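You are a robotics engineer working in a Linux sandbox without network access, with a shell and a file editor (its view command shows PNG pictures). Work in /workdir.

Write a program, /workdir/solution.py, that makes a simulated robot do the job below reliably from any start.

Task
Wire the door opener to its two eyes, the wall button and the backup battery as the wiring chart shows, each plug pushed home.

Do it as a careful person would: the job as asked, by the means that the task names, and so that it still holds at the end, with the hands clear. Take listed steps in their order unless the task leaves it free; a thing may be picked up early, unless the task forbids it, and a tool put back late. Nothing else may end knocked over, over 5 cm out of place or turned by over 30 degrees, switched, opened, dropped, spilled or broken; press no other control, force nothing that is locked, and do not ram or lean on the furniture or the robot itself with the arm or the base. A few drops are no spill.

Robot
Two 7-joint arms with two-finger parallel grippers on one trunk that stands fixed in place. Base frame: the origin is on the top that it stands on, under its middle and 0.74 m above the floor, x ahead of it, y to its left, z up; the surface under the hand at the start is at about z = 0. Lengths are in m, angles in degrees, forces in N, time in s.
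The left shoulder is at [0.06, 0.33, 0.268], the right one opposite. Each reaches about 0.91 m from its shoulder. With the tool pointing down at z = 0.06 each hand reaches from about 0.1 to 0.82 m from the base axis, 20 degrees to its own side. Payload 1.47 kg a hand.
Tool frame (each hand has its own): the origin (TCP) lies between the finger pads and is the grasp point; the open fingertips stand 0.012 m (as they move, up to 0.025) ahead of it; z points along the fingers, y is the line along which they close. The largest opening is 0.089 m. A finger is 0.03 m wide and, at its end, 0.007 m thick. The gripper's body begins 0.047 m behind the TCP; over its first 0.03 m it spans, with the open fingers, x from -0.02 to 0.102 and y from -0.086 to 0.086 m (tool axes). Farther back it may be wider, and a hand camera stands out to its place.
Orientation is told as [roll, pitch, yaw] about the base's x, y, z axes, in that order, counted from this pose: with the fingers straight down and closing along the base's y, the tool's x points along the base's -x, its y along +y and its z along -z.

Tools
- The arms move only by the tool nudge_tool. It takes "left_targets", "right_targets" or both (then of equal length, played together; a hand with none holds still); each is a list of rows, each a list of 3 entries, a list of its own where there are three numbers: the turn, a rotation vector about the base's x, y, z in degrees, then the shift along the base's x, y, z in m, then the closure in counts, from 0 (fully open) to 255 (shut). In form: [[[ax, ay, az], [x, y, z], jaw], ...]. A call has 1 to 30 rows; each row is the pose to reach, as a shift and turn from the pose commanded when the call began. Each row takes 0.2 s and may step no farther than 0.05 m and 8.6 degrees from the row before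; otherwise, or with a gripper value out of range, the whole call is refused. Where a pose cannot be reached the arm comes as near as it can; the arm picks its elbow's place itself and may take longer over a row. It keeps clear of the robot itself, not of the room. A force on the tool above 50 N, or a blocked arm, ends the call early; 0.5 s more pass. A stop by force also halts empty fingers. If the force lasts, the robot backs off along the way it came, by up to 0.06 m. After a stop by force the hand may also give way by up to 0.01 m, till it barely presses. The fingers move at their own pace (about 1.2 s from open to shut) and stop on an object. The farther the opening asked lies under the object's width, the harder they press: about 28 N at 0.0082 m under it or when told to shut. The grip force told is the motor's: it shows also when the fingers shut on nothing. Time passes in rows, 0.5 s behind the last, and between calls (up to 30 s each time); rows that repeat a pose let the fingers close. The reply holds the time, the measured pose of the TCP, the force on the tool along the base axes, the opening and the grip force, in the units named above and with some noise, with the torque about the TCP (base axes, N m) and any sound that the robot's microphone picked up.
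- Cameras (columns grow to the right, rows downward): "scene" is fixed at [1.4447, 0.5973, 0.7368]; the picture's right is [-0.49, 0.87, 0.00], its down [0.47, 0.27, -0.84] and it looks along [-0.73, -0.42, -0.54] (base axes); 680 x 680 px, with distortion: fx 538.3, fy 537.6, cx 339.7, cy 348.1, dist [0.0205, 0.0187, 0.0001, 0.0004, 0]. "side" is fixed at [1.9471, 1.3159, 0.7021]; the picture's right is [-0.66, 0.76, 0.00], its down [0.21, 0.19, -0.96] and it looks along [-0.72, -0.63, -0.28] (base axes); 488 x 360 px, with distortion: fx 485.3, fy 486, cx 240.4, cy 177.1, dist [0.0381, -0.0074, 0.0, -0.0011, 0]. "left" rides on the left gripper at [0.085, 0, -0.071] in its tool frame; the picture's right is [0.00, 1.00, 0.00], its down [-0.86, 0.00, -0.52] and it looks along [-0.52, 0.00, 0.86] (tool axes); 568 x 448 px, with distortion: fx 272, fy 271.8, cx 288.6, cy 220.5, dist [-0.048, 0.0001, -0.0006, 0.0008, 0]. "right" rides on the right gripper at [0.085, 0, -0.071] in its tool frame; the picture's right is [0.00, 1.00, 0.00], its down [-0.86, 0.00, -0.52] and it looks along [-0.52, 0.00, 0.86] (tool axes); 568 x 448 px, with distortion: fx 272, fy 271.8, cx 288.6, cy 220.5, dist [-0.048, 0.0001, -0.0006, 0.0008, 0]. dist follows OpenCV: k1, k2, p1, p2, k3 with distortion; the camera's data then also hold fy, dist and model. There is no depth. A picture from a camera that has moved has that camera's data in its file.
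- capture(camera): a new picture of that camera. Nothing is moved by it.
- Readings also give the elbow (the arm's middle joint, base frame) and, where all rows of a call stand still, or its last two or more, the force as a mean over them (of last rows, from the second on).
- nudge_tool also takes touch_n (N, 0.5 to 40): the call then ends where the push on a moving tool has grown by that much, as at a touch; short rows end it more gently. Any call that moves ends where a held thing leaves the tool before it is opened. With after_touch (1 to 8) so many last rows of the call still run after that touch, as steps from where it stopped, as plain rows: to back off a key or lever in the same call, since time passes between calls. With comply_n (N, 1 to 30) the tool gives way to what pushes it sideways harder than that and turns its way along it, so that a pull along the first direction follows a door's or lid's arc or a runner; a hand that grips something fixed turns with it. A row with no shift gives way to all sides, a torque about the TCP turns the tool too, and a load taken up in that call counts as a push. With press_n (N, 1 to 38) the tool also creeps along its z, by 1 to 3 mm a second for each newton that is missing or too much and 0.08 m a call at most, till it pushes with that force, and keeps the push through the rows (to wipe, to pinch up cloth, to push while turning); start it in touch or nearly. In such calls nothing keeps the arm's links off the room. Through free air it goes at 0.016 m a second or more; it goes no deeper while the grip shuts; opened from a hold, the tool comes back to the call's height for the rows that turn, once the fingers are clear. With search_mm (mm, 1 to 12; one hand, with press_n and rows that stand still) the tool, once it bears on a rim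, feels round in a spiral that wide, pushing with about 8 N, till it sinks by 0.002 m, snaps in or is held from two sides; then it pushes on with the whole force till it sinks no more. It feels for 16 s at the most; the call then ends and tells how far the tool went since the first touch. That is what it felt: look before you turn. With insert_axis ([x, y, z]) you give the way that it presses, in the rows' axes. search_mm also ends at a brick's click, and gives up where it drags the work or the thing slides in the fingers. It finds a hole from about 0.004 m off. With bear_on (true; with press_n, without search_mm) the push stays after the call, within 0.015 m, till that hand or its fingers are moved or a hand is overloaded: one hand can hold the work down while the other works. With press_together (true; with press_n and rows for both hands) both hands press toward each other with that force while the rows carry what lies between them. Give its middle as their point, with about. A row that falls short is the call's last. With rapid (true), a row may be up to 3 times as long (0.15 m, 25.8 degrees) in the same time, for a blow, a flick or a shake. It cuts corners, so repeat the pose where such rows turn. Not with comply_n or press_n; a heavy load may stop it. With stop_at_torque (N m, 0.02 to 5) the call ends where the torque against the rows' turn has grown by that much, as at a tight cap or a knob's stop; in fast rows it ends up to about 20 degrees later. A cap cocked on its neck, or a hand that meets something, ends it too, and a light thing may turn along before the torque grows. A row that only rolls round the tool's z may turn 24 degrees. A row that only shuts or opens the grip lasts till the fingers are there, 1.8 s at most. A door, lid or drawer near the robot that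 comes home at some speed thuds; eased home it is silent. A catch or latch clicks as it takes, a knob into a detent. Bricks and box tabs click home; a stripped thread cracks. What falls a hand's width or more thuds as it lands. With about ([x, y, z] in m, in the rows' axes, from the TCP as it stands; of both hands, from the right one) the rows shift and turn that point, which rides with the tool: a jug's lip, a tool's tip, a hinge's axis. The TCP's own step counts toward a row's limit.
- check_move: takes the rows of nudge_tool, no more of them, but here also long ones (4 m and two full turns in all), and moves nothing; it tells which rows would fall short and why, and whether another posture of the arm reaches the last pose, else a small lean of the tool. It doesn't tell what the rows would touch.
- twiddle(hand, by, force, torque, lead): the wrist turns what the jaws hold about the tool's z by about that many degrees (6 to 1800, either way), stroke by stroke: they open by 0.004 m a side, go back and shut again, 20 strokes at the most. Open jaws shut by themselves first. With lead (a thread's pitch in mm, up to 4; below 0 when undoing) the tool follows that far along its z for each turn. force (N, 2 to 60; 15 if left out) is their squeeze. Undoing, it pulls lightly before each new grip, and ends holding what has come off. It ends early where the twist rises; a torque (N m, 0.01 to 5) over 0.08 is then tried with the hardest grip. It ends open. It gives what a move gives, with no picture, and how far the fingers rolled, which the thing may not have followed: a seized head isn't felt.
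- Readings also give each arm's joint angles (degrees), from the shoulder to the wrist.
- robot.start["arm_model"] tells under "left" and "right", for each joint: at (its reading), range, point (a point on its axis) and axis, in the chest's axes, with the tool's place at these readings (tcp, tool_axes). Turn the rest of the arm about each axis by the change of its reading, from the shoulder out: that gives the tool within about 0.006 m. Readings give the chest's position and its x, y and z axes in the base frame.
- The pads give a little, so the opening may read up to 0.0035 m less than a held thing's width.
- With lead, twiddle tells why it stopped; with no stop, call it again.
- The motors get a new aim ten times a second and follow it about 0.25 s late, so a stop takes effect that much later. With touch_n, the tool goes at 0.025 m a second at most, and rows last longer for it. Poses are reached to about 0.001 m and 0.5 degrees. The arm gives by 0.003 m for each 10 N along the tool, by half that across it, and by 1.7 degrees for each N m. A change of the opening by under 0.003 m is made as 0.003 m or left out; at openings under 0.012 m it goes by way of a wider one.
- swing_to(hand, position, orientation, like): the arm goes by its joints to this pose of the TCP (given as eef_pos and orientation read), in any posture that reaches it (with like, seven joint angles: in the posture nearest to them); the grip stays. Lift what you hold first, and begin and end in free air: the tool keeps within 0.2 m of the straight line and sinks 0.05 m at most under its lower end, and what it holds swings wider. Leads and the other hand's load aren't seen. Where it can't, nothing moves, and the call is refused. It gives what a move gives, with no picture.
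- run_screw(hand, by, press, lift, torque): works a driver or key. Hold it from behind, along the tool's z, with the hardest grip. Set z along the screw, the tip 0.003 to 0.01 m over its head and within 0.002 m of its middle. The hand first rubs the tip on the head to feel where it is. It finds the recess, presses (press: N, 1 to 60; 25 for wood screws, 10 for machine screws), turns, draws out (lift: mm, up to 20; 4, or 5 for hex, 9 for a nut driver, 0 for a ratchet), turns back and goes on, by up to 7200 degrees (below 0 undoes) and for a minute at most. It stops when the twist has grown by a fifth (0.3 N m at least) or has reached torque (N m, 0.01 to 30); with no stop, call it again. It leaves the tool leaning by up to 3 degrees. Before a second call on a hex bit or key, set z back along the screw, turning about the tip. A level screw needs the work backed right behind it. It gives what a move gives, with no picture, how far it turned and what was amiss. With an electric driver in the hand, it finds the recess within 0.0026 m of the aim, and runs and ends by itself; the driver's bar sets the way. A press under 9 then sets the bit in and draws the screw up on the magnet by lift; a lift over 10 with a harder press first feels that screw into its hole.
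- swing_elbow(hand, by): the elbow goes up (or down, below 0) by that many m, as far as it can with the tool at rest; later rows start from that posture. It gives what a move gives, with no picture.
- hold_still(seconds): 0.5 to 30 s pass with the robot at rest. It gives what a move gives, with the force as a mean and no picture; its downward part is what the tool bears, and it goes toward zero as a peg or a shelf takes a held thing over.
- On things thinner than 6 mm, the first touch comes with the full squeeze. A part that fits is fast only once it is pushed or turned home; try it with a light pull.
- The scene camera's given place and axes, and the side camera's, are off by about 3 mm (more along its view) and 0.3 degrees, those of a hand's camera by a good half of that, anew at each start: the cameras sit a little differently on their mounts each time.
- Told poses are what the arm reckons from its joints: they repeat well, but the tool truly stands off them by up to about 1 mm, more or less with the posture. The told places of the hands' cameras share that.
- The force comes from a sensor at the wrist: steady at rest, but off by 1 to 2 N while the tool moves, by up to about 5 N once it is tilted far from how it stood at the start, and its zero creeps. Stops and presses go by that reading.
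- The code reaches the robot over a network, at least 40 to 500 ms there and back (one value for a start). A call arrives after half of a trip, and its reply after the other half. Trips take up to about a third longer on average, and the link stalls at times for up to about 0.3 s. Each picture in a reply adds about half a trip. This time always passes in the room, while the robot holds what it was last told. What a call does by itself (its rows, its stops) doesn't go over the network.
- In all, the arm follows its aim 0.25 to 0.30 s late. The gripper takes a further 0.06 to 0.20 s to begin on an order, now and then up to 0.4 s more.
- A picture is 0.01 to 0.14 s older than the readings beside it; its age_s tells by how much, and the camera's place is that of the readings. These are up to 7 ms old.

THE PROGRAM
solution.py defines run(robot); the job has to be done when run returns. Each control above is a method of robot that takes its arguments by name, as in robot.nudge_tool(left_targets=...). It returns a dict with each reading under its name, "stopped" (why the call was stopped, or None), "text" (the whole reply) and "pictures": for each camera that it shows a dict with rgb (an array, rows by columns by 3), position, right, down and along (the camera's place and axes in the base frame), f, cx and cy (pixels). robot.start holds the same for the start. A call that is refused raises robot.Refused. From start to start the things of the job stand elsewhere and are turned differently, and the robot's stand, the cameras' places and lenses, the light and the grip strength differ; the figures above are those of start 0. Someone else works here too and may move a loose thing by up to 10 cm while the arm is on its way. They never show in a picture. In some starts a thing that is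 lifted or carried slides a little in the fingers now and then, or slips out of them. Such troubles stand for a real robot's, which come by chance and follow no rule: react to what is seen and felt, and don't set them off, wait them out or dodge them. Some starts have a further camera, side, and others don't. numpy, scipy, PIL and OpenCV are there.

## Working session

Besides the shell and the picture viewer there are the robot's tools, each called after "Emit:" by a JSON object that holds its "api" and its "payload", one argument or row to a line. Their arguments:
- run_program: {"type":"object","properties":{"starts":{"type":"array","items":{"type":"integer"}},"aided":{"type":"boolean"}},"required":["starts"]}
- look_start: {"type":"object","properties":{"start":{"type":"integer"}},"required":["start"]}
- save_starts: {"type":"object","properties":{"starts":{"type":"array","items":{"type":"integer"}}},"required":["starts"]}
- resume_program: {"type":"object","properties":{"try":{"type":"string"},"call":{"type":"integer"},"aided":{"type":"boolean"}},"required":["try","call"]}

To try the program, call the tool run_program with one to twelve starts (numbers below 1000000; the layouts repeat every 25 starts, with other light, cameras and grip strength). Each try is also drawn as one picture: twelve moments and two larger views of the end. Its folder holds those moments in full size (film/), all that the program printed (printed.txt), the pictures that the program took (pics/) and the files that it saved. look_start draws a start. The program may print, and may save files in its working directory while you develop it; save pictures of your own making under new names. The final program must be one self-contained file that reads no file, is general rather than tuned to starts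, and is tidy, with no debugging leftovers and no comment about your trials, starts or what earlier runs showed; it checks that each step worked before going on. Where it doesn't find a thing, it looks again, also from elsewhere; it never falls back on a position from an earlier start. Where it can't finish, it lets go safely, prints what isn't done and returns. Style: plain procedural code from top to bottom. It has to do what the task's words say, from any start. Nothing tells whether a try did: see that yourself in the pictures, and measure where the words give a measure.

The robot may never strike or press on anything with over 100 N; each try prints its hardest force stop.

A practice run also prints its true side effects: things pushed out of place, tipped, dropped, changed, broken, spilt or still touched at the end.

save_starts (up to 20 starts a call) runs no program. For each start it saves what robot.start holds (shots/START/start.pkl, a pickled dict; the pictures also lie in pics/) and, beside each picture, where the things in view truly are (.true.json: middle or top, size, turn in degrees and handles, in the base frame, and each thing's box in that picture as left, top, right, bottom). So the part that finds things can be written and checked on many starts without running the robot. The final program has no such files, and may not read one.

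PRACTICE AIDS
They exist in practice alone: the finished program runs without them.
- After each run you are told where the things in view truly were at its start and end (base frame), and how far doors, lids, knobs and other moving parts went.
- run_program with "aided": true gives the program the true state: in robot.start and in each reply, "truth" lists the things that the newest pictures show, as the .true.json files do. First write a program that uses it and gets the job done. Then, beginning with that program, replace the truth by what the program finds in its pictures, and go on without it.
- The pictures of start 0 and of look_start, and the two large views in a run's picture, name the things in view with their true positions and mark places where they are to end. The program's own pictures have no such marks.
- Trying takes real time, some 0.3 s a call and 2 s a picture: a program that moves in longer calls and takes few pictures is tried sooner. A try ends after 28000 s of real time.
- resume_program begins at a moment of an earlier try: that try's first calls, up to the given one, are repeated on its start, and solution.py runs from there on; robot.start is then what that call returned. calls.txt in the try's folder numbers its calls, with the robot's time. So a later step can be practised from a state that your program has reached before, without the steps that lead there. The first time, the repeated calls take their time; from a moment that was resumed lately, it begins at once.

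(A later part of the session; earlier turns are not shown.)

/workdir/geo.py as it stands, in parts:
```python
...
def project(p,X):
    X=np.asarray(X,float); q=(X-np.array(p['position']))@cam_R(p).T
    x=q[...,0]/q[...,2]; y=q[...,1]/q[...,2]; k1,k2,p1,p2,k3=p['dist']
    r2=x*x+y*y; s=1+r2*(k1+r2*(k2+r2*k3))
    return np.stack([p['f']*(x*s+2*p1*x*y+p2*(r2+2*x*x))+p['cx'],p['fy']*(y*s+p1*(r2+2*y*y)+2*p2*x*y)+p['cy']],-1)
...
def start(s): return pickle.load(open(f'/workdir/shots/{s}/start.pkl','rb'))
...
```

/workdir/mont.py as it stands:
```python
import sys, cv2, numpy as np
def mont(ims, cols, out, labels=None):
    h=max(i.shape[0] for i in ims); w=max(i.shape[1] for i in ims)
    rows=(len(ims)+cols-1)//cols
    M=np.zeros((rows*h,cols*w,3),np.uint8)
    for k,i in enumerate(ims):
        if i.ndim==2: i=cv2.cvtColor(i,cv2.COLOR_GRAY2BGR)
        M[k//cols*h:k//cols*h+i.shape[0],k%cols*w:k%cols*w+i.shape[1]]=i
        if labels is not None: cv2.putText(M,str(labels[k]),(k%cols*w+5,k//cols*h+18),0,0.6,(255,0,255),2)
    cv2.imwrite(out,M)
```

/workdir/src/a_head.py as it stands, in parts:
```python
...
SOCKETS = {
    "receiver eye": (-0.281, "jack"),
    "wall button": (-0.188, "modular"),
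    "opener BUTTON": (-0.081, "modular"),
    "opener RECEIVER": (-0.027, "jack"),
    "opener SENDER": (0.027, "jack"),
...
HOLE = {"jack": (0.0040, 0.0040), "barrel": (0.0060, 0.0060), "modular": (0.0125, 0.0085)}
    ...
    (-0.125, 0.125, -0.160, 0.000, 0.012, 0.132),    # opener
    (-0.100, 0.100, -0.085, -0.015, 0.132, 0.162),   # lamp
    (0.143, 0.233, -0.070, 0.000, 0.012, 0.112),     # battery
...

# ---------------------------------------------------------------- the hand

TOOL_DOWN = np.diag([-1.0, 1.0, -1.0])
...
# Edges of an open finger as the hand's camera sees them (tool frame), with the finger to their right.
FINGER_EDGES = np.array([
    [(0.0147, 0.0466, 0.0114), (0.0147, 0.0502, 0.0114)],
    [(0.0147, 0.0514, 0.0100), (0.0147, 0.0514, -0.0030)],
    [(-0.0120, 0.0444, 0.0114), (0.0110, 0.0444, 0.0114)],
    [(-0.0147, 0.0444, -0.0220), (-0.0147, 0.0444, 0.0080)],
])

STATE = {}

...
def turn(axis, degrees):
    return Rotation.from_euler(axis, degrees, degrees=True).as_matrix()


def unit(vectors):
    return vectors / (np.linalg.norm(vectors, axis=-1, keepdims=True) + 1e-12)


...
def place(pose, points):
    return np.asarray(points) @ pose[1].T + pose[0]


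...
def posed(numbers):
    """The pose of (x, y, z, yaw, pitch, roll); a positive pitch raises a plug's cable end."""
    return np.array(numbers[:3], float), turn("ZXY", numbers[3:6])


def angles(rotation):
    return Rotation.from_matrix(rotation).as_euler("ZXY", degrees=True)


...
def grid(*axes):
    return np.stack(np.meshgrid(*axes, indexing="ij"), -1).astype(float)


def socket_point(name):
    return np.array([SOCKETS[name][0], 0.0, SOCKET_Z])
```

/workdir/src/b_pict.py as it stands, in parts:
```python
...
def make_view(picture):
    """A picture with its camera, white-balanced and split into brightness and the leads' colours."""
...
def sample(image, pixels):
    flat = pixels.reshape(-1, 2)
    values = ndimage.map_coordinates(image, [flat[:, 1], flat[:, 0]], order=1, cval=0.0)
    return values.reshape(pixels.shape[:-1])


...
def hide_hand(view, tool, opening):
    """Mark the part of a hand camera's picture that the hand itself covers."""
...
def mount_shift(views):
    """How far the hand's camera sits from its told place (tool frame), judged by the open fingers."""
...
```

View /workdir/v/a.png

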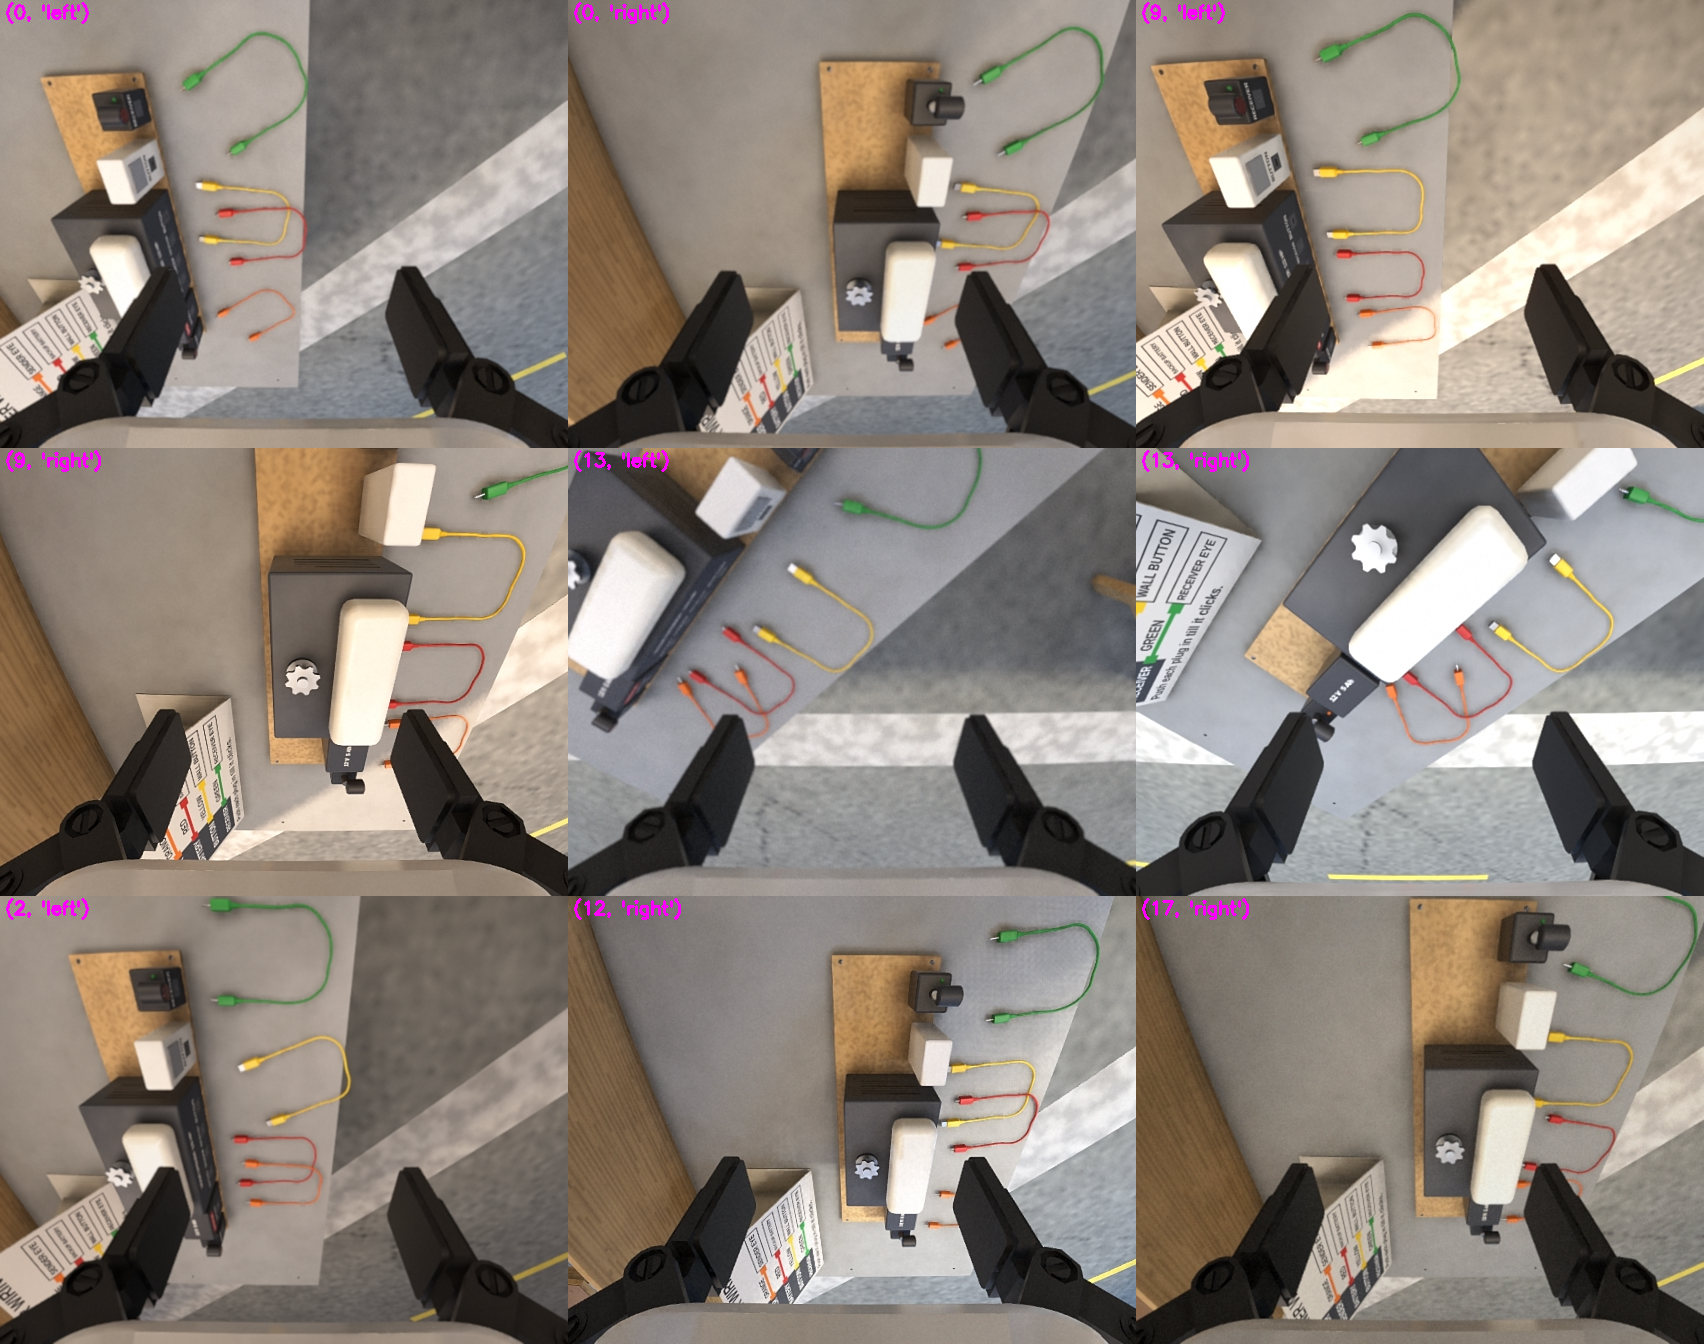

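```bash
cd /workdir; cat > t8.py <<'EOF'
import pickle,sys
exec(open('src/a_head.py').read()+open('src/b_pict.py').read())
np.set_printoptions(precision=2,suppress=True,linewidth=200)
V=[]
for s in range(25):
    d=pickle.load(open(f'shots/{s}/start.pkl','rb'))
    for h in ('left','right'):
        v=make_view(d['pictures'][h]); v['tool']=(np.array(d[h+'_eef_pos']),turn('xyz',d[h+'_orientation'])@TOOL_DOWN)
        V.append({k:v[k] for k in ('camera','focal','centre','dist','grey','tool')})
# de-bias: move the model edges so that the mean shift and the mean misses vanish
for it in range(3):
    S=[];Rs=[]
    for v in V:
        S.append(mount_shift([v])); Rs.append(np.median(STATE['dbg'][0].reshape(8,8),1))
    S=np.array(S);Rs=np.array(Rs); m=S.mean(0); r=np.median(Rs,0).reshape(4,2).mean(1)
    print(m*1e3,S.std(0)*1e3,r)
    m[1]=0
    FINGER_EDGES=FINGER_EDGES-m
    FINGER_EDGES[0,:,2]-=r[0]*0.00045; FINGER_EDGES[1,:,1]-=r[1]*0.0004; FINGER_EDGES[2,:,1]+=r[2]*0.00043; FINGER_EDGES[3,:,0]+=r[3]*0.0004
print((FINGER_EDGES*1e3).round(2))
EOF
python t8.py
```

```text
[-1.71 -0.06  1.31] [1.53 1.09 1.86] [ 0.22 -0.5  -0.3  -0.12]
[ 0.01 -0.06  0.01] [1.54 1.08 1.87] [ 0.06 -0.12 -0.05 -0.05]
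[ 0.02 -0.06 -0.01] [1.54 1.08 1.87] [ 0.03 -0.05  0.01 -0.01]
[[[ 16.38  46.6    9.96]
  [ 16.38  50.2    9.96]]

 [[ 16.38  51.67   8.69]
  [ 16.38  51.67  -4.31]]

 [[-10.32  44.25  10.09]
  [ 12.68  44.25  10.09]]

 [[-13.09  44.4  -23.31]
  [-13.09  44.4    6.69]]]
```

```bash
cd /workdir; python - <<'EOF'
import re
s=open('src/a_head.py').read()
old=s[s.index("FINGER_EDGES = np.array(["):s.index("STATE = {}")]
new='''FINGER_EDGES = np.array([
    [(0.0164, 0.0466, 0.0100), (0.0164, 0.0502, 0.0100)],
    [(0.0164, 0.0517, 0.0087), (0.0164, 0.0517, -0.0043)],
    [(-0.0103, 0.0443, 0.0101), (0.0127, 0.0443, 0.0101)],
    [(-0.0131, 0.0444, -0.0233), (-0.0131, 0.0444, 0.0067)],
])

'''
s=s.replace(old,new)
s=s.replace('''# ---------------------------------------------------------------- the hand
''','''# How the board looks from above: shade, weight, patch (x0, x1, y0, y1) and its height.
LANDMARKS = [
    ("bright", 1.0, (-0.092, 0.092, -0.078, -0.022), 0.162),
    ("bright", -0.4, (-0.100, 0.100, -0.005, 0.004), 0.162),
    ("bright", 0.3, (-0.217, -0.159, -0.034, -0.004), 0.132),
    ("dark", 1.0, (-0.118, 0.118, -0.153, -0.105), 0.132),
    ("dark", 0.3, (0.150, 0.226, -0.063, -0.007), 0.112),
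    ("dark", 0.2, (-0.301, -0.261, -0.038, -0.004), 0.070),
    ("cork", 0.5, (-0.322, -0.140, -0.172, -0.080), 0.012),
    ("cork", 0.3, (0.140, 0.322, -0.172, -0.090), 0.012),
    ("cork", -0.5, (-0.322, 0.322, 0.012, 0.030), 0.0),
    ("cork", -0.3, (-0.322, 0.322, -0.210, -0.192), 0.0),
]

# ---------------------------------------------------------------- the hand
''')
open('src/a_head.py','w').write(s)
EOF
cat > src/c_board.py <<'EOF'


# ---------------------------------------------------------------- finding the board

def shade(view, name):
    if name == "cork":
        return view["cork"]
    level = view["grey"] / np.median(view["grey"][view["open"] > 0])
    return np.clip((level - 1.15) / 0.35 if name == "bright" else (0.85 - level) / 0.25, 0, 1)


def spot_board(views):
    """The board's rough pose in the views' frame, and how well it fits (about 0 to 4)."""
    cell, low = 0.004, np.array([-0.5, -1.3])
    xs, ys = low[0] + cell * np.arange(525), low[1] + cell * np.arange(650)
    layers = []
    for name, weight, (x0, x1, y0, y1), height in LANDMARKS:
        total, seen = 0.0, 0.3
        for view in views:
            pixels = project(view, grid(xs, ys, [height])[:, :, 0])
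            visible = sample(view["open"], pixels)
            total, seen = total + visible * sample(shade(view, name), pixels), seen + visible
        layers.append((weight * total / seen, grid(np.linspace(x0, x1, 7), np.linspace(y0, y1, 3)).reshape(-1, 2)))

    def best_of(places, yaws):
        scores = np.zeros((len(yaws), len(places)))
        for (row, yaw), (layer, points) in itertools.product(enumerate(yaws), layers):
            cells = np.rint((places[:, None] + points @ turn("z", yaw)[:2, :2].T - low) / cell).astype(int)
            scores[row] += layer[cells[..., 0], cells[..., 1]].mean(1)
        row, column = np.unravel_index(scores.argmax(), scores.shape)
        return places[column], yaws[row], scores.max()

    middle, yaw, fit = best_of(grid(np.arange(0.0, 1.1, 0.02), np.arange(-0.8, 0.8, 0.02)).reshape(-1, 2),
                               np.arange(-180, 180, 8.0))
    near = np.arange(-0.03, 0.031, 0.002)
    middle, yaw, fit = best_of(middle + grid(near, near).reshape(-1, 2), yaw + np.arange(-10, 10.1, 0.5))
    return posed([*middle, 0, yaw, 0, 0]), fit


FACE_CELL = 0.00025


def socket_pattern(name, half_width, half_height):
    """A socket as it looks on its front: a plate, a bright rim and a dark hole."""
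    width, height = HOLE[SOCKETS[name][1]]
    x, z = np.abs(grid(*(FACE_CELL * np.arange(-n, n + 1) for n in (half_width, half_height)))).transpose(2, 0, 1)
    outside = np.hypot(x, z) - width / 2 if width == height else np.maximum(x - width / 2, z - height / 2)
    pattern = np.where(np.maximum(x, z) < 0.0125, 0.0, 1.2 if name == "wall button" else -0.3)
    pattern = np.where(outside < 0, -0.6, np.where(outside < 0.0009, 1.2, pattern))
    return ndimage.gaussian_filter(pattern, (1.8, 2.4)).astype(np.float32)


def socket_match(view, name, reach, half_width=0.016, half_height=0.016):
    """How like the socket the front looks at shifts (x, z) within reach; None where it is hidden."""
    cells = [int(round(size / FACE_CELL)) for size in (reach, half_width, half_height)]
    xs, zs = (FACE_CELL * np.arange(-cells[0] - n, cells[0] + n + 1) for n in cells[1:])
    pixels = project(view, socket_point(name) + grid(xs, [0], zs)[:, 0])
    sight = unit(view["camera"][0] - socket_point(name))
    core = pixels[cells[0]:-cells[0], cells[0]:-cells[0]]
    if sample(view["open"], core).mean() < 0.97 or sight[1] < 0.33 or abs(sight[0]) > 0.6:
        return None
    front = np.log(sample(view["grey"], pixels) + 12).astype(np.float32)
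    return cv2.matchTemplate(front, socket_pattern(name, *cells[1:]), cv2.TM_CCOEFF_NORMED)


def match_at(view, name, match, points):
    """The match's value for the socket standing at each of the points."""
    eye = view["camera"][0]
    on_front = eye + (points - eye) * (eye[1] / (eye[1] - points[..., 1:2])) - socket_point(name)
    return sample(match, on_front[..., [2, 0]] / FACE_CELL + len(match) // 2)


def fit_sockets(views, reach, step):
    """The board's pose in the views' frame, to a step of so many m, and how well each socket fits."""
    matches = [(view, name, socket_match(view, name, 1.6 * reach)) for view in views for name in SOCKETS]
    matches = [entry for entry in matches if entry[2] is not None]
    span = np.arange(-reach, reach + step / 2, step)
    shifts = grid(span, span, span)
    scores = []
    for view, name, match in matches:
        points = socket_point(name) + shifts * (1, 1, 0)
        points[..., 1] += shifts[..., 2] * SOCKETS[name][0] / 0.3
        scores.append(match_at(view, name, match, points).ravel())
    if not scores:
        return posed(np.zeros(6)), []
    best = np.sum(scores, 0).argmax()
    x, y, swing = shifts.reshape(-1, 3)[best]
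    return posed([x, y, 0, np.degrees(swing / 0.3), 0, 0]), [score[best] for score in scores]
EOF
cat > load.py <<'EOF'
import pickle,sys,glob,json,time
for _f in sorted(glob.glob('/workdir/src/*.py')): exec(compile(open(_f).read(),_f,'exec'))
np.set_printoptions(precision=3,suppress=True,linewidth=200)
from mont import mont
from geo import loadpic
EOF
cat > t9.py <<'EOF'
exec(open('load.py').read())
for s in range(25):
    d=pickle.load(open(f'shots/{s}/start.pkl','rb')); V={}
    t=time.time()
    for h in d['pictures']:
        v=make_view(d['pictures'][h]); V[h]=v
        if h in('left','right'):
            v['tool']=(np.array(d[h+'_eef_pos']),turn('xyz',d[h+'_orientation'])@TOOL_DOWN); hide_hand(v,v['tool'],d[h+'_gripper_width'])
    out=[]
    for use in (('left','right','scene'),('left',),('scene',)):
        p,f=spot_board([V[h] for h in use]); out+=[p[0][:2],round(angles(p[1])[0],1),round(f,2),'|']
    print(s,*out,round(time.time()-t,1))
EOF
python t9.py
```

```text
0 [0.574 0.162] 3.5 2.12 | [0.566 0.152] -0.0 1.34 | [ 0.118 -0.236] 36.0 1.74 | 5.5
1 [0.568 0.154] 1.0 2.0 | [0.56  0.146] -0.5 1.59 | [ 0.016 -0.3  ] 52.0 1.56 | 5.4
2 [0.562 0.156] 0.5 2.07 | [0.568 0.158] 2.0 1.38 | [0.302 0.066] 157.0 1.56 | 5.6
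3 [0.568 0.158] 1.0 1.93 | [0.522 0.05 ] 175.5 1.57 | [ 0.082 -0.266] 46.0 1.8 | 5.2
4 [0.572 0.156] 1.0 2.16 | [0.566 0.148] -0.0 1.53 | [ 0.004 -0.316] 53.0 1.58 | 5.2
5 [0.562 0.154] 0.5 2.27 | [0.572 0.154] 1.5 1.63 | [0.576 0.054] -174.0 1.72 | 5.2
6 [0.568 0.16 ] 1.5 2.1 | [0.508 0.056] 176.5 1.48 | [ 0.01  -0.308] 45.0 1.68 | 5.2
7 [0.566 0.15 ] 0.5 2.34 | [0.502 0.056] 170.5 1.56 | [0.556 0.146] 1.0 2.11 | 5.1
8 [0.566 0.156] -0.0 1.99 | [0.504 0.056] 176.5 1.51 | [ 0.09  -0.248] 34.0 1.82 | 5.1
9 [0.568 0.162] 2.0 2.22 | [0.566 0.156] -0.0 1.4 | [0.58  0.058] -175.0 1.64 | 5.1
10 [0.564 0.156] -0.0 2.06 | [0.5   0.056] 176.0 1.49 | [-0.004 -0.308] 53.0 1.6 | 4.9
11 [0.564 0.162] 2.5 2.18 | [0.564 0.148] -0.0 1.3 | [ 0.016 -0.304] 53.5 1.61 | 4.7
12 [0.566 0.156] 1.5 2.17 | [0.552 0.156] 1.5 1.42 | [0.562 0.154] 1.5 1.86 | 4.8
13 [ 0.41  -0.086] -43.5 2.06 | [ 0.422 -0.104] -44.0 1.62 | [ 0.004 -0.284] 16.0 1.7 | 4.7
14 [0.564 0.16 ] 1.5 2.25 | [0.566 0.16 ] 2.0 1.54 | [-0.006 -0.304] 45.0 1.64 | 4.8
15 [0.566 0.16 ] 1.0 2.2 | [ 0.826 -0.216] -49.0 1.37 | [-0.002 -0.314] 43.5 1.73 | 4.8
16 [0.572 0.16 ] 1.0 2.11 | [0.56  0.152] -0.0 1.49 | [ 0.09  -0.244] 40.5 1.66 | 4.8
17 [0.564 0.156] 1.5 2.12 | [0.566 0.146] 0.5 1.82 | [ 0.08  -0.242] 50.5 1.54 | 4.7
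18 [0.562 0.156] -0.0 1.74 | [0.516 0.052] 175.5 1.55 | [-0.024 -0.33 ] 59.5 1.62 | 4.7
19 [0.56 0.16] 1.5 2.07 | [0.556 0.154] -0.5 1.55 | [0.578 0.06 ] -177.0 1.67 | 4.8
20 [0.568 0.16 ] 1.0 2.09 | [0.566 0.15 ] -0.0 1.45 | [ 0.024 -0.328] 58.0 1.53 | 4.7
21 [0.574 0.16 ] 1.0 2.09 | [0.486 0.068] 170.5 1.22 | [-0.002 -0.322] 48.5 1.74 | 4.7
22 [ 0.074 -0.268] 49.5 1.74 | [0.5   0.054] 169.5 1.54 | [ 0.074 -0.268] 49.5 1.77 | 4.5
23 [0.566 0.156] -0.0 2.22 | [0.49  0.072] 166.5 1.52 | [0.562 0.158] 1.0 2.01 | 4.4
24 [-0.014 -0.314] 44.0 1.77 | [0.526 0.056] 175.5 1.57 | [-0.014 -0.314] 44.0 1.77 | 4.9
```

```bash
cd /workdir; cat > t10.py <<'EOF'
exec(open('load.py').read())
ims=[]
for s in (0,18,22,24):
    d=pickle.load(open(f'shots/{s}/start.pkl','rb')); V={}
    B=posed([0.566,0.154,0,0,0,0])
    for h in ('left','right','scene'):
        v=make_view(d['pictures'][h]); V[h]=v
        if h in('left','right'):
            v['tool']=(np.array(d[h+'_eef_pos']),turn('xyz',d[h+'_orientation'])@TOOL_DOWN); hide_hand(v,v['tool'],d[h+'_gripper_width'])
        o=[]
        im=(np.dstack([shade(v,'dark'),shade(v,'bright'),shade(v,'cork')])*200+v['rgb'][...,::-1]*0.2).astype(np.uint8)
        im[v['open']<.5]//=3
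        for name,w,(x0,x1,y0,y1),z in LANDMARKS:
            px=project(v,place(B,grid(np.linspace(x0,x1,7),np.linspace(y0,y1,3),[z]).reshape(-1,3)))
            o.append(sample(shade(v,name)*v['open'],px).mean())
            for p in px: cv2.circle(im,tuple(p.astype(int).tolist()),1,(255,255,255),-1)
        print(s,h,np.array(o).round(2))
        ims.append(im[100:548,:568] if h=='scene' else im)
mont(ims,3,'v/a.png')
EOF
python t10.py
```

```text
0 left [0.48 0.   1.   0.37 0.   0.93 0.67 0.   0.   0.14]
0 right [0.79 0.02 1.   0.59 0.36 0.91 1.   0.37 0.   0.  ]
0 scene [1.   0.55 0.88 0.18 0.52 0.43 0.   0.71 0.   0.13]
18 left [1.   0.14 1.   0.   0.   0.67 0.34 0.01 0.   0.11]
18 right [0.74 0.   1.   0.37 0.48 0.87 1.   0.58 0.   0.  ]
18 scene [0.93 0.87 0.95 0.   0.19 0.67 0.   0.43 0.   0.  ]
22 left [0.8  0.03 0.68 0.06 0.1  0.9  0.14 0.   0.   0.  ]
22 right [0.83 0.02 1.   0.45 0.32 0.9  1.   0.24 0.   0.  ]
22 scene [1.   0.37 0.96 0.02 0.52 0.92 0.05 0.54 0.   0.21]
24 left [1.   0.28 1.   0.11 0.   0.97 0.52 0.05 0.   0.03]
24 right [0.85 0.07 1.   0.41 0.37 0.78 1.   0.29 0.   0.  ]
24 scene [0.95 0.46 1.   0.   0.14 0.55 0.02 0.79 0.   0.  ]
```

View /workdir/v/a.png

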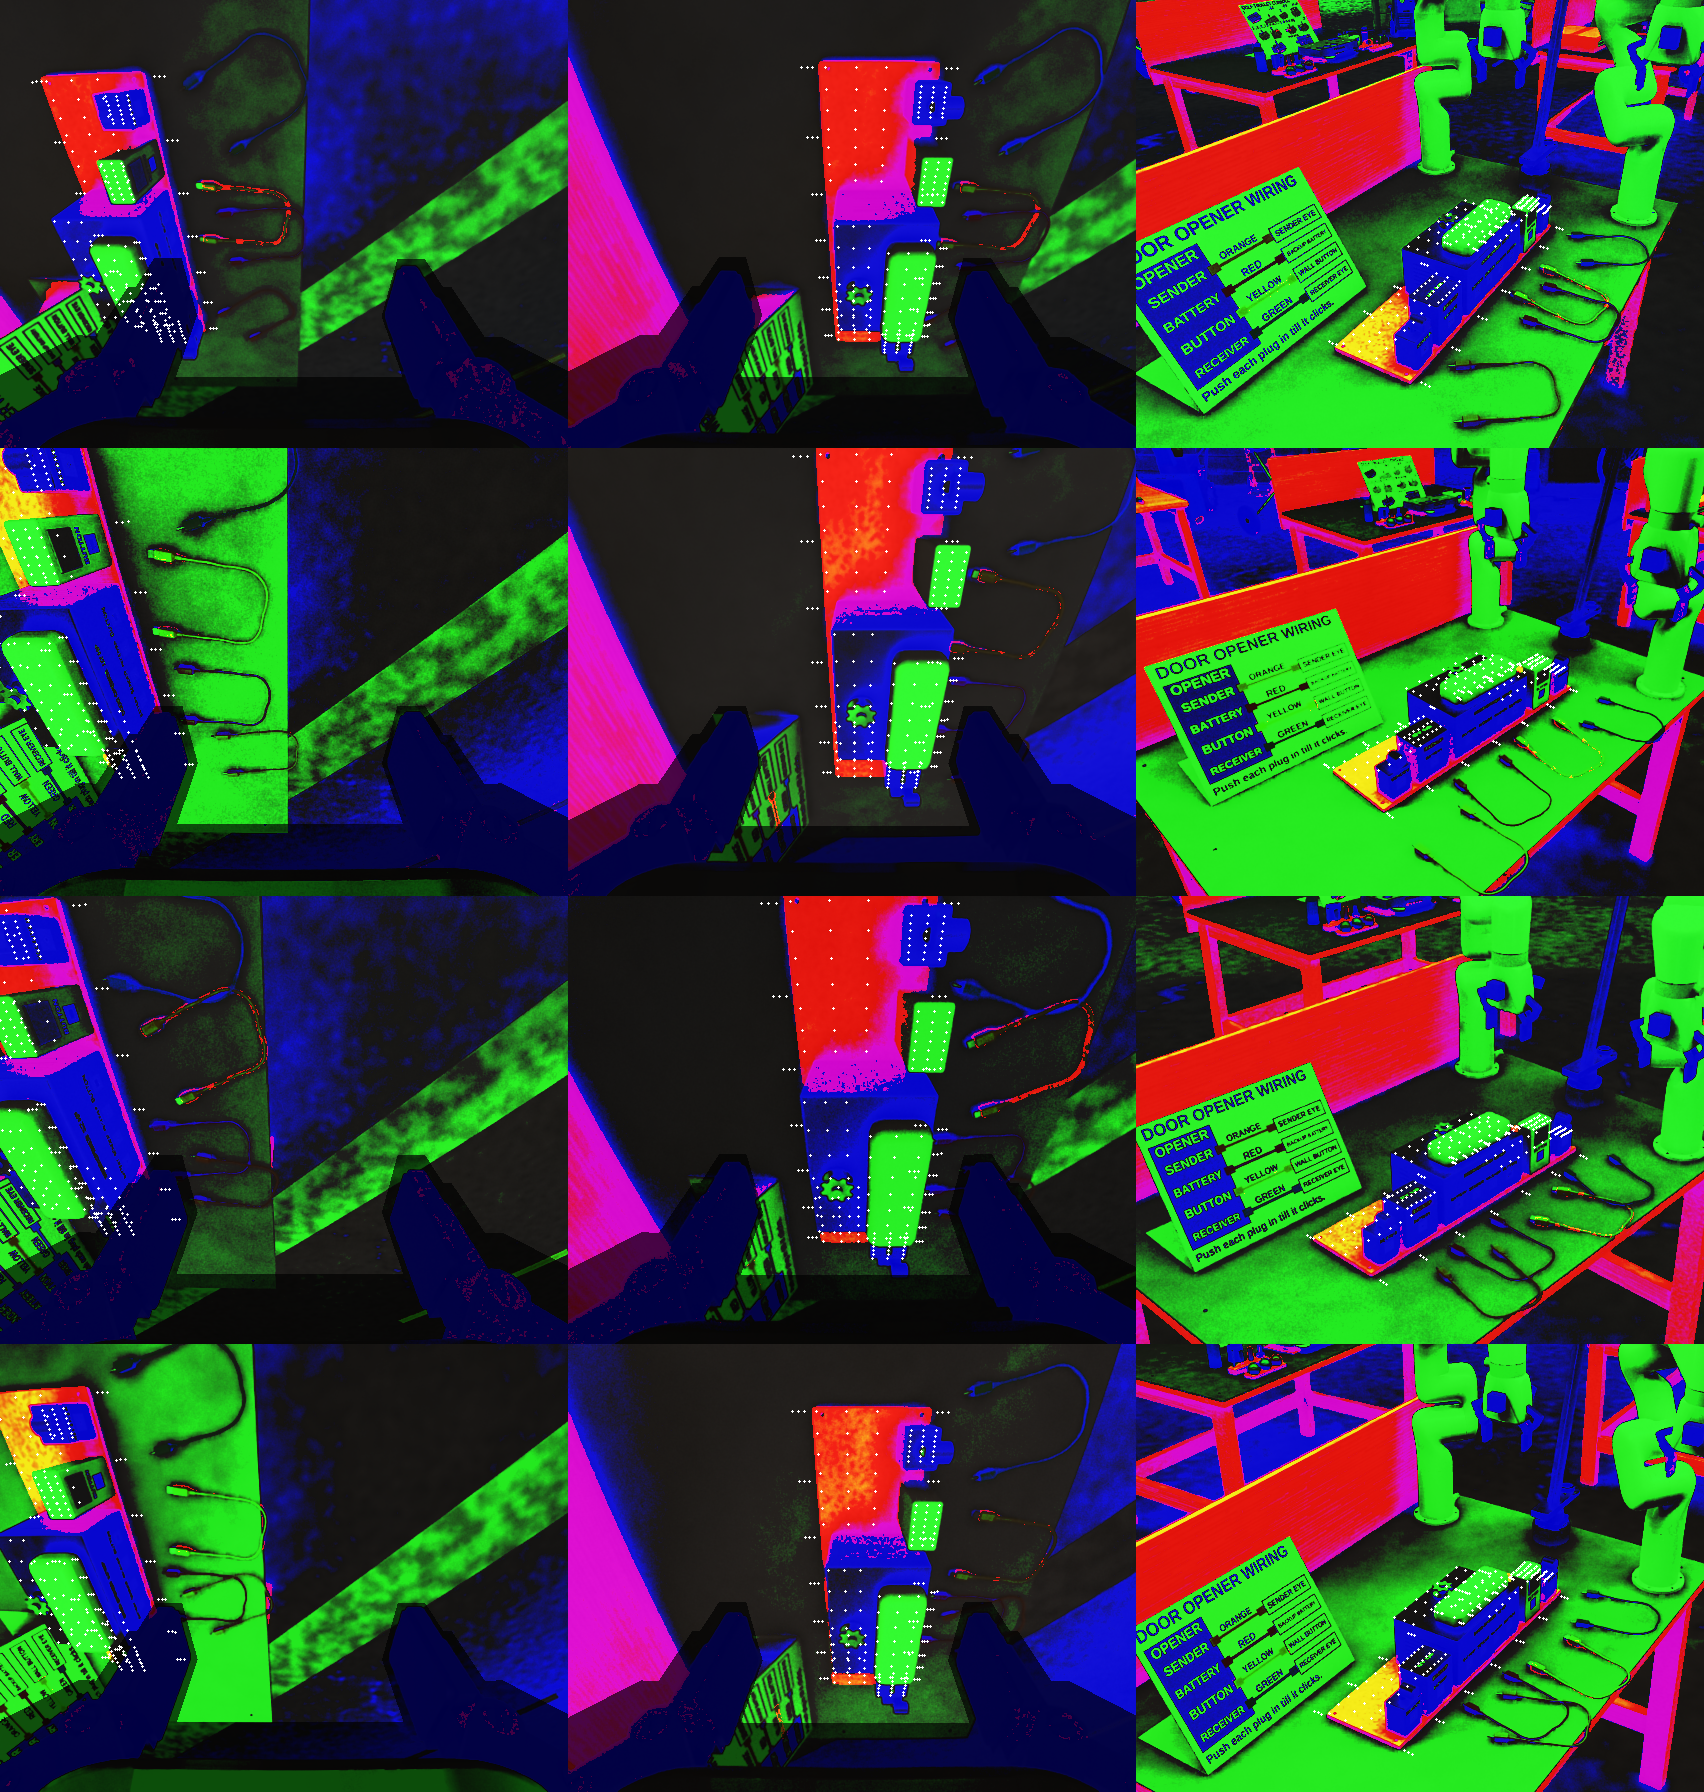

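```bash
cd /workdir; cat > t10.py <<'EOF'
exec(open('load.py').read())
B=posed([0.566,0.154,0,0,0,0])
ims=[]
for z in (0.012,0.112,0.132,0.158):
  for h in ('right','left'):
    acc=0;n=1e-3
    xs=np.arange(-.35,.35,.0008); ys=np.arange(0.06,-.22,-.0008)
    for s in range(25):
        if s==13: continue
        d=pickle.load(open(f'shots/{s}/start.pkl','rb'))
        v=make_view(d['pictures'][h]); v['tool']=(np.array(d[h+'_eef_pos']),turn('xyz',d[h+'_orientation'])@TOOL_DOWN); hide_hand(v,v['tool'],d[h+'_gripper_width'])
        px=project(v,place(B,grid(xs,ys,[z])[:,:,0])); o=sample(v['open'],px)
        acc=acc+np.dstack([sample(v['rgb'][...,c].astype(np.float32),px) for c in (2,1,0)])*o[...,None]; n=n+o[...,None]
    im=(acc/n).astype(np.uint8).transpose(1,0,2).copy()
    for x in np.arange(-.3,.31,.05):
        for y in np.arange(-.2,.06,.05): cv2.drawMarker(im,(int(round((x+.35)/.0008)),int(round((0.06-y)/.0008))),(0,255,0) if abs(x)>1e-6 and abs(y)>1e-6 else (255,0,255),0,6)
    ims.append(im)
mont(ims,2,'v/a.png',[0.012,'',0.112,'',0.132,'',0.158,''])
EOF
python t10.py
```

```text
(no output)
```

View /workdir/v/a.png

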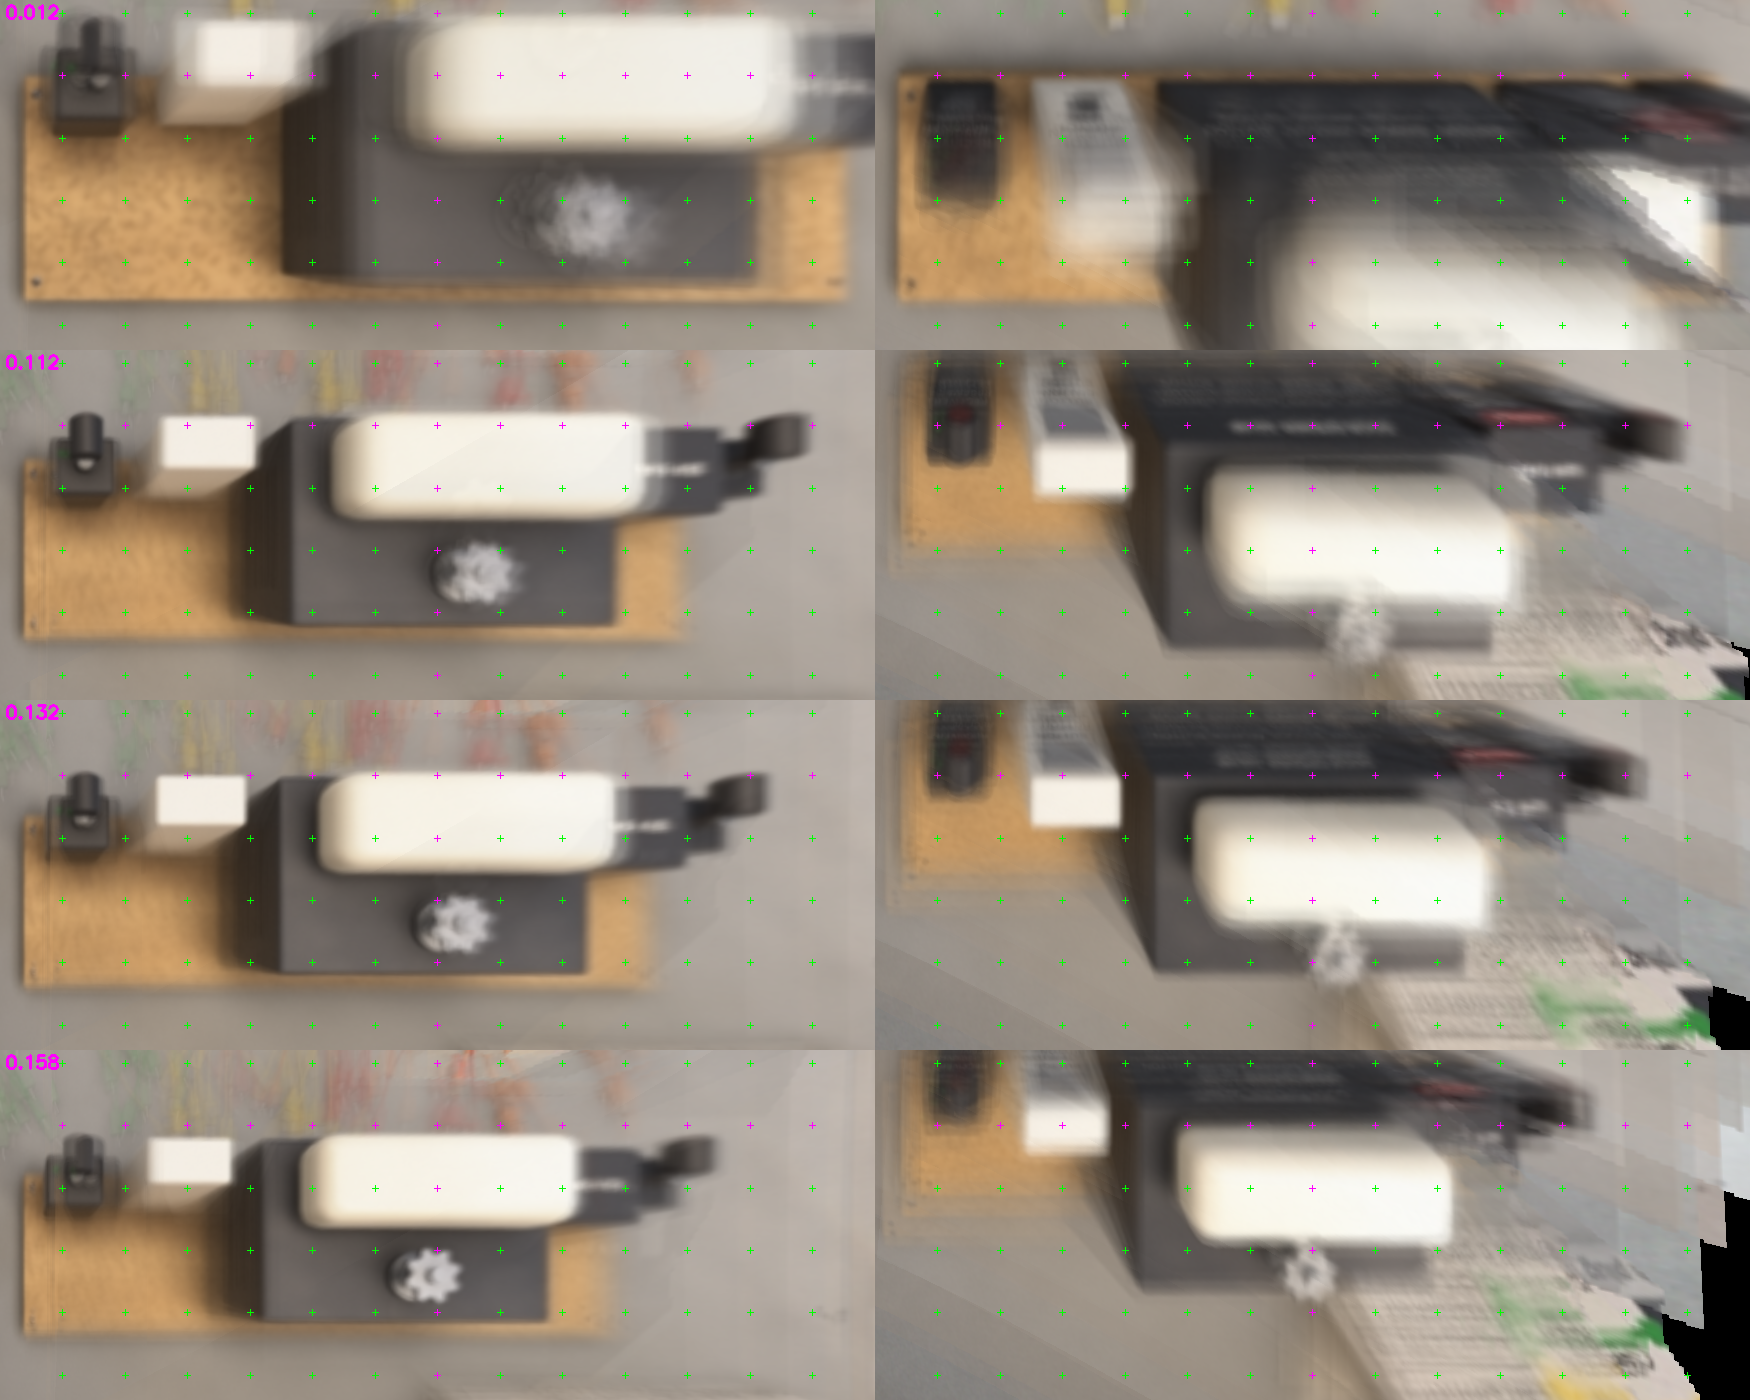

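```bash
cd /workdir; python - <<'EOF'
s=open('src/a_head.py').read()
old=s[s.index("# How the board looks from above"):s.index("# ---------------------------------------------------------------- the hand")]
new='''# Contrasts by which the board is known from above: the kind of shade, a patch (x0, x1, y0, y1, z)
# that has more of it and a patch that has less.
LANDMARKS = [
    ("grey", (-0.09, 0.09, -0.075, -0.050, 0.165), (-0.12, 0.12, -0.155, -0.140, 0.132)),
    ("grey", (-0.09, 0.09, -0.045, -0.020, 0.165), (-0.12, 0.12, -0.004, -0.002, 0.100)),
    ("grey", (0.00, 0.09, -0.075, -0.020, 0.165), (0.15, 0.23, -0.065, -0.005, 0.112)),
    ("grey", (-0.219, -0.157, -0.036, -0.004, 0.132), (-0.123, -0.121, -0.150, -0.010, 0.110)),
    ("grey", (-0.219, -0.157, -0.036, -0.004, 0.132), (-0.303, -0.259, -0.040, -0.004, 0.070)),
    ("grey", (-0.12, 0.12, -0.215, -0.190, 0.000), (-0.12, 0.12, -0.158, -0.150, 0.120)),
    ("cork", (-0.325, -0.14, -0.175, -0.080, 0.012), (-0.33, -0.14, -0.215, -0.190, 0.000)),
    ("cork", (0.140, 0.325, -0.175, -0.090, 0.012), (0.14, 0.33, 0.010, 0.030, 0.000)),
]

'''
s=s.replace(old,new).replace("(-0.100, 0.100, -0.085, -0.015, 0.132, 0.162),   # lamp","(-0.105, 0.105, -0.140, -0.012, 0.132, 0.174),   # lamp and sprocket")
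open('src/a_head.py','w').write(s)
s=open('src/c_board.py').read()
old=s[s.index("def shade("):s.index("FACE_CELL = ")]
new='''def spot_board(views):
    """The board's rough pose in the views' frame, and how well it fits (0 to 1)."""
    cell, low = 0.004, np.array([-0.5, -1.3])
    xs, ys = low[0] + cell * np.arange(525), low[1] + cell * np.arange(650)

    def patch(shade, x0, x1, y0, y1, height):
        total, seen = 0.0, 1e-6
        for view in views:
            pixels = project(view, grid(xs, ys, [height])[:, :, 0])
            visible = sample(view["open"], pixels)
            image = view["cork"] if shade == "cork" else np.log(view["grey"] + 20)
            total, seen = total + visible * sample(image, pixels), seen + visible
        points = grid(np.linspace(x0, x1, 5), np.linspace(y0, y1, 3)).reshape(-1, 2)
        return np.stack([total / seen, np.ones_like(total)], -1) * np.minimum(seen, 2)[..., None], points

    def level(layer, points, places, yaw):
        cells = np.rint((places[:, None] + points @ turn("z", yaw)[:2, :2].T - low) / cell).astype(int)
        total, seen = layer[cells[..., 0], cells[..., 1]].mean(1).T
        return total / (seen + 1e-6), seen

    def best_of(places, yaws):
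        scores = np.zeros((len(yaws), len(places)))
        for (row, yaw), pair in itertools.product(enumerate(yaws), pairs):
            (more, seen_more), (less, seen_less) = (level(*side, places, yaw) for side in pair)
            scores[row] += np.tanh(1.5 * (more - less)) * np.sqrt(np.minimum(seen_more, seen_less) / 2) / len(pairs)
        row, column = np.unravel_index(scores.argmax(), scores.shape)
        return places[column], yaws[row], scores.max()

    pairs = [(patch(shade, *more), patch(shade, *less)) for shade, more, less in LANDMARKS]
    middle, yaw, fit = best_of(grid(np.arange(0.0, 1.1, 0.02), np.arange(-0.8, 0.8, 0.02)).reshape(-1, 2),
                               np.arange(-180, 180, 8.0))
    near = np.arange(-0.03, 0.031, 0.002)
    middle, yaw, fit = best_of(middle + grid(near, near).reshape(-1, 2), yaw + np.arange(-10, 10.1, 0.5))
    return posed([*middle, 0, yaw, 0, 0]), fit


'''
open('src/c_board.py','w').write(s.replace(old,new))
EOF
sed -i "s/(('left','right','scene'),('left',),('scene',))/(('left','right','scene'),('left','right'),('left','scene'),('scene',))/" t9.py; python t9.py
```

```text
0 [0.566 0.152] 0.5 0.74 | [0.564 0.154] 0.5 0.67 | [0.57  0.154] 1.5 0.66 | [0.578 0.152] 0.5 0.47 | 15.4
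1 [0.562 0.15 ] 1.0 0.8 | [0.562 0.146] -0.0 0.67 | [0.558 0.158] 0.5 0.72 | [0.562 0.154] -0.0 0.53 | 15.1
2 [0.562 0.156] 0.5 0.75 | [0.562 0.16 ] 1.0 0.7 | [0.56  0.158] 1.5 0.61 | [0.552 0.168] -0.0 0.42 | 15.3
3 [0.566 0.15 ] -0.0 0.74 | [0.558 0.152] -0.5 0.66 | [0.566 0.15 ] -0.0 0.62 | [0.578 0.156] 1.0 0.51 | 15.0
4 [0.564 0.15 ] -0.0 0.78 | [0.562 0.156] 1.0 0.71 | [0.564 0.15 ] -0.0 0.71 | [0.564 0.144] 1.0 0.53 | 15.4
5 [0.56  0.156] 1.5 0.73 | [0.56  0.154] 1.5 0.7 | [0.56  0.154] 2.0 0.68 | [0.578 0.076] -178.0 0.49 | 15.2
6 [0.566 0.154] -0.0 0.73 | [0.562 0.154] -0.5 0.6 | [0.57 0.16] 1.0 0.57 | [0.572 0.16 ] 1.0 0.51 | 15.5
7 [0.564 0.152] 0.5 0.79 | [0.564 0.15 ] -0.0 0.74 | [0.558 0.15 ] 2.0 0.75 | [0.558 0.146] 1.5 0.55 | 15.7
8 [0.564 0.154] -0.0 0.74 | [0.564 0.154] -0.0 0.63 | [0.566 0.152] -0.0 0.62 | [0.546 0.148] 1.5 0.46 | 15.4
9 [0.57  0.156] 0.5 0.75 | [0.56  0.154] -0.0 0.62 | [0.57  0.156] 0.5 0.68 | [0.57  0.156] 0.5 0.52 | 15.6
10 [0.564 0.154] -0.0 0.78 | [0.564 0.154] -0.0 0.71 | [0.562 0.158] 1.5 0.7 | [0.564 0.16 ] 0.5 0.52 | 15.6
11 [0.564 0.154] 0.5 0.79 | [0.564 0.154] 0.5 0.69 | [0.562 0.156] 1.0 0.7 | [0.562 0.154] 0.5 0.54 | 15.7
12 [0.558 0.152] 0.5 0.76 | [0.56 0.15] -0.0 0.69 | [0.558 0.152] 0.5 0.68 | [0.562 0.152] 1.5 0.46 | 15.7
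13 [ 0.408 -0.088] -44.0 0.66 | [ 0.41  -0.088] -45.5 0.5 | [ 0.408 -0.088] -44.0 0.64 | [ 0.406 -0.088] -44.5 0.51 | 15.1
14 [0.562 0.156] 0.5 0.75 | [0.558 0.156] 1.0 0.7 | [0.56  0.158] 2.0 0.68 | [0.562 0.158] 2.0 0.46 | 15.5
15 [0.562 0.156] 0.5 0.77 | [0.562 0.158] 1.0 0.7 | [0.57  0.156] 0.5 0.66 | [0.57  0.156] 1.0 0.48 | 14.6
16 [0.562 0.156] 1.0 0.76 | [0.562 0.15 ] -0.5 0.69 | [0.562 0.156] 1.0 0.68 | [0.562 0.156] 1.0 0.49 | 14.2
17 [0.562 0.154] 2.0 0.78 | [0.564 0.152] -1.0 0.74 | [0.558 0.158] 3.0 0.73 | [0.566 0.154] 2.0 0.54 | 14.2
18 [0.56  0.154] -0.0 0.72 | [0.558 0.152] 0.5 0.66 | [0.562 0.158] -0.5 0.59 | [0.652 0.062] 163.5 0.43 | 13.0
19 [0.56  0.154] -0.0 0.79 | [0.56  0.154] -0.0 0.74 | [0.56  0.156] 0.5 0.7 | [0.574 0.158] 1.0 0.52 | 12.6
20 [0.564 0.152] -0.0 0.78 | [0.564 0.154] 0.5 0.67 | [0.566 0.156] 1.0 0.72 | [0.562 0.154] 0.5 0.53 | 12.1
21 [0.564 0.16 ] 0.5 0.76 | [0.566 0.158] -0.0 0.67 | [0.57  0.162] 1.0 0.7 | [0.574 0.164] 1.0 0.5 | 12.5
22 [0.562 0.15 ] -1.0 0.66 | [0.566 0.15 ] -2.0 0.58 | [0.564 0.142] -2.0 0.56 | [0.656 0.056] 163.0 0.43 | 12.3
23 [0.564 0.154] -0.0 0.76 | [0.564 0.154] 0.5 0.63 | [0.566 0.158] 0.5 0.63 | [0.566 0.158] 0.5 0.53 | 12.3
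24 [0.564 0.16 ] 1.5 0.75 | [0.566 0.156] -0.5 0.68 | [0.566 0.158] 1.5 0.67 | [0.566 0.162] 2.0 0.48 | 12.4
```

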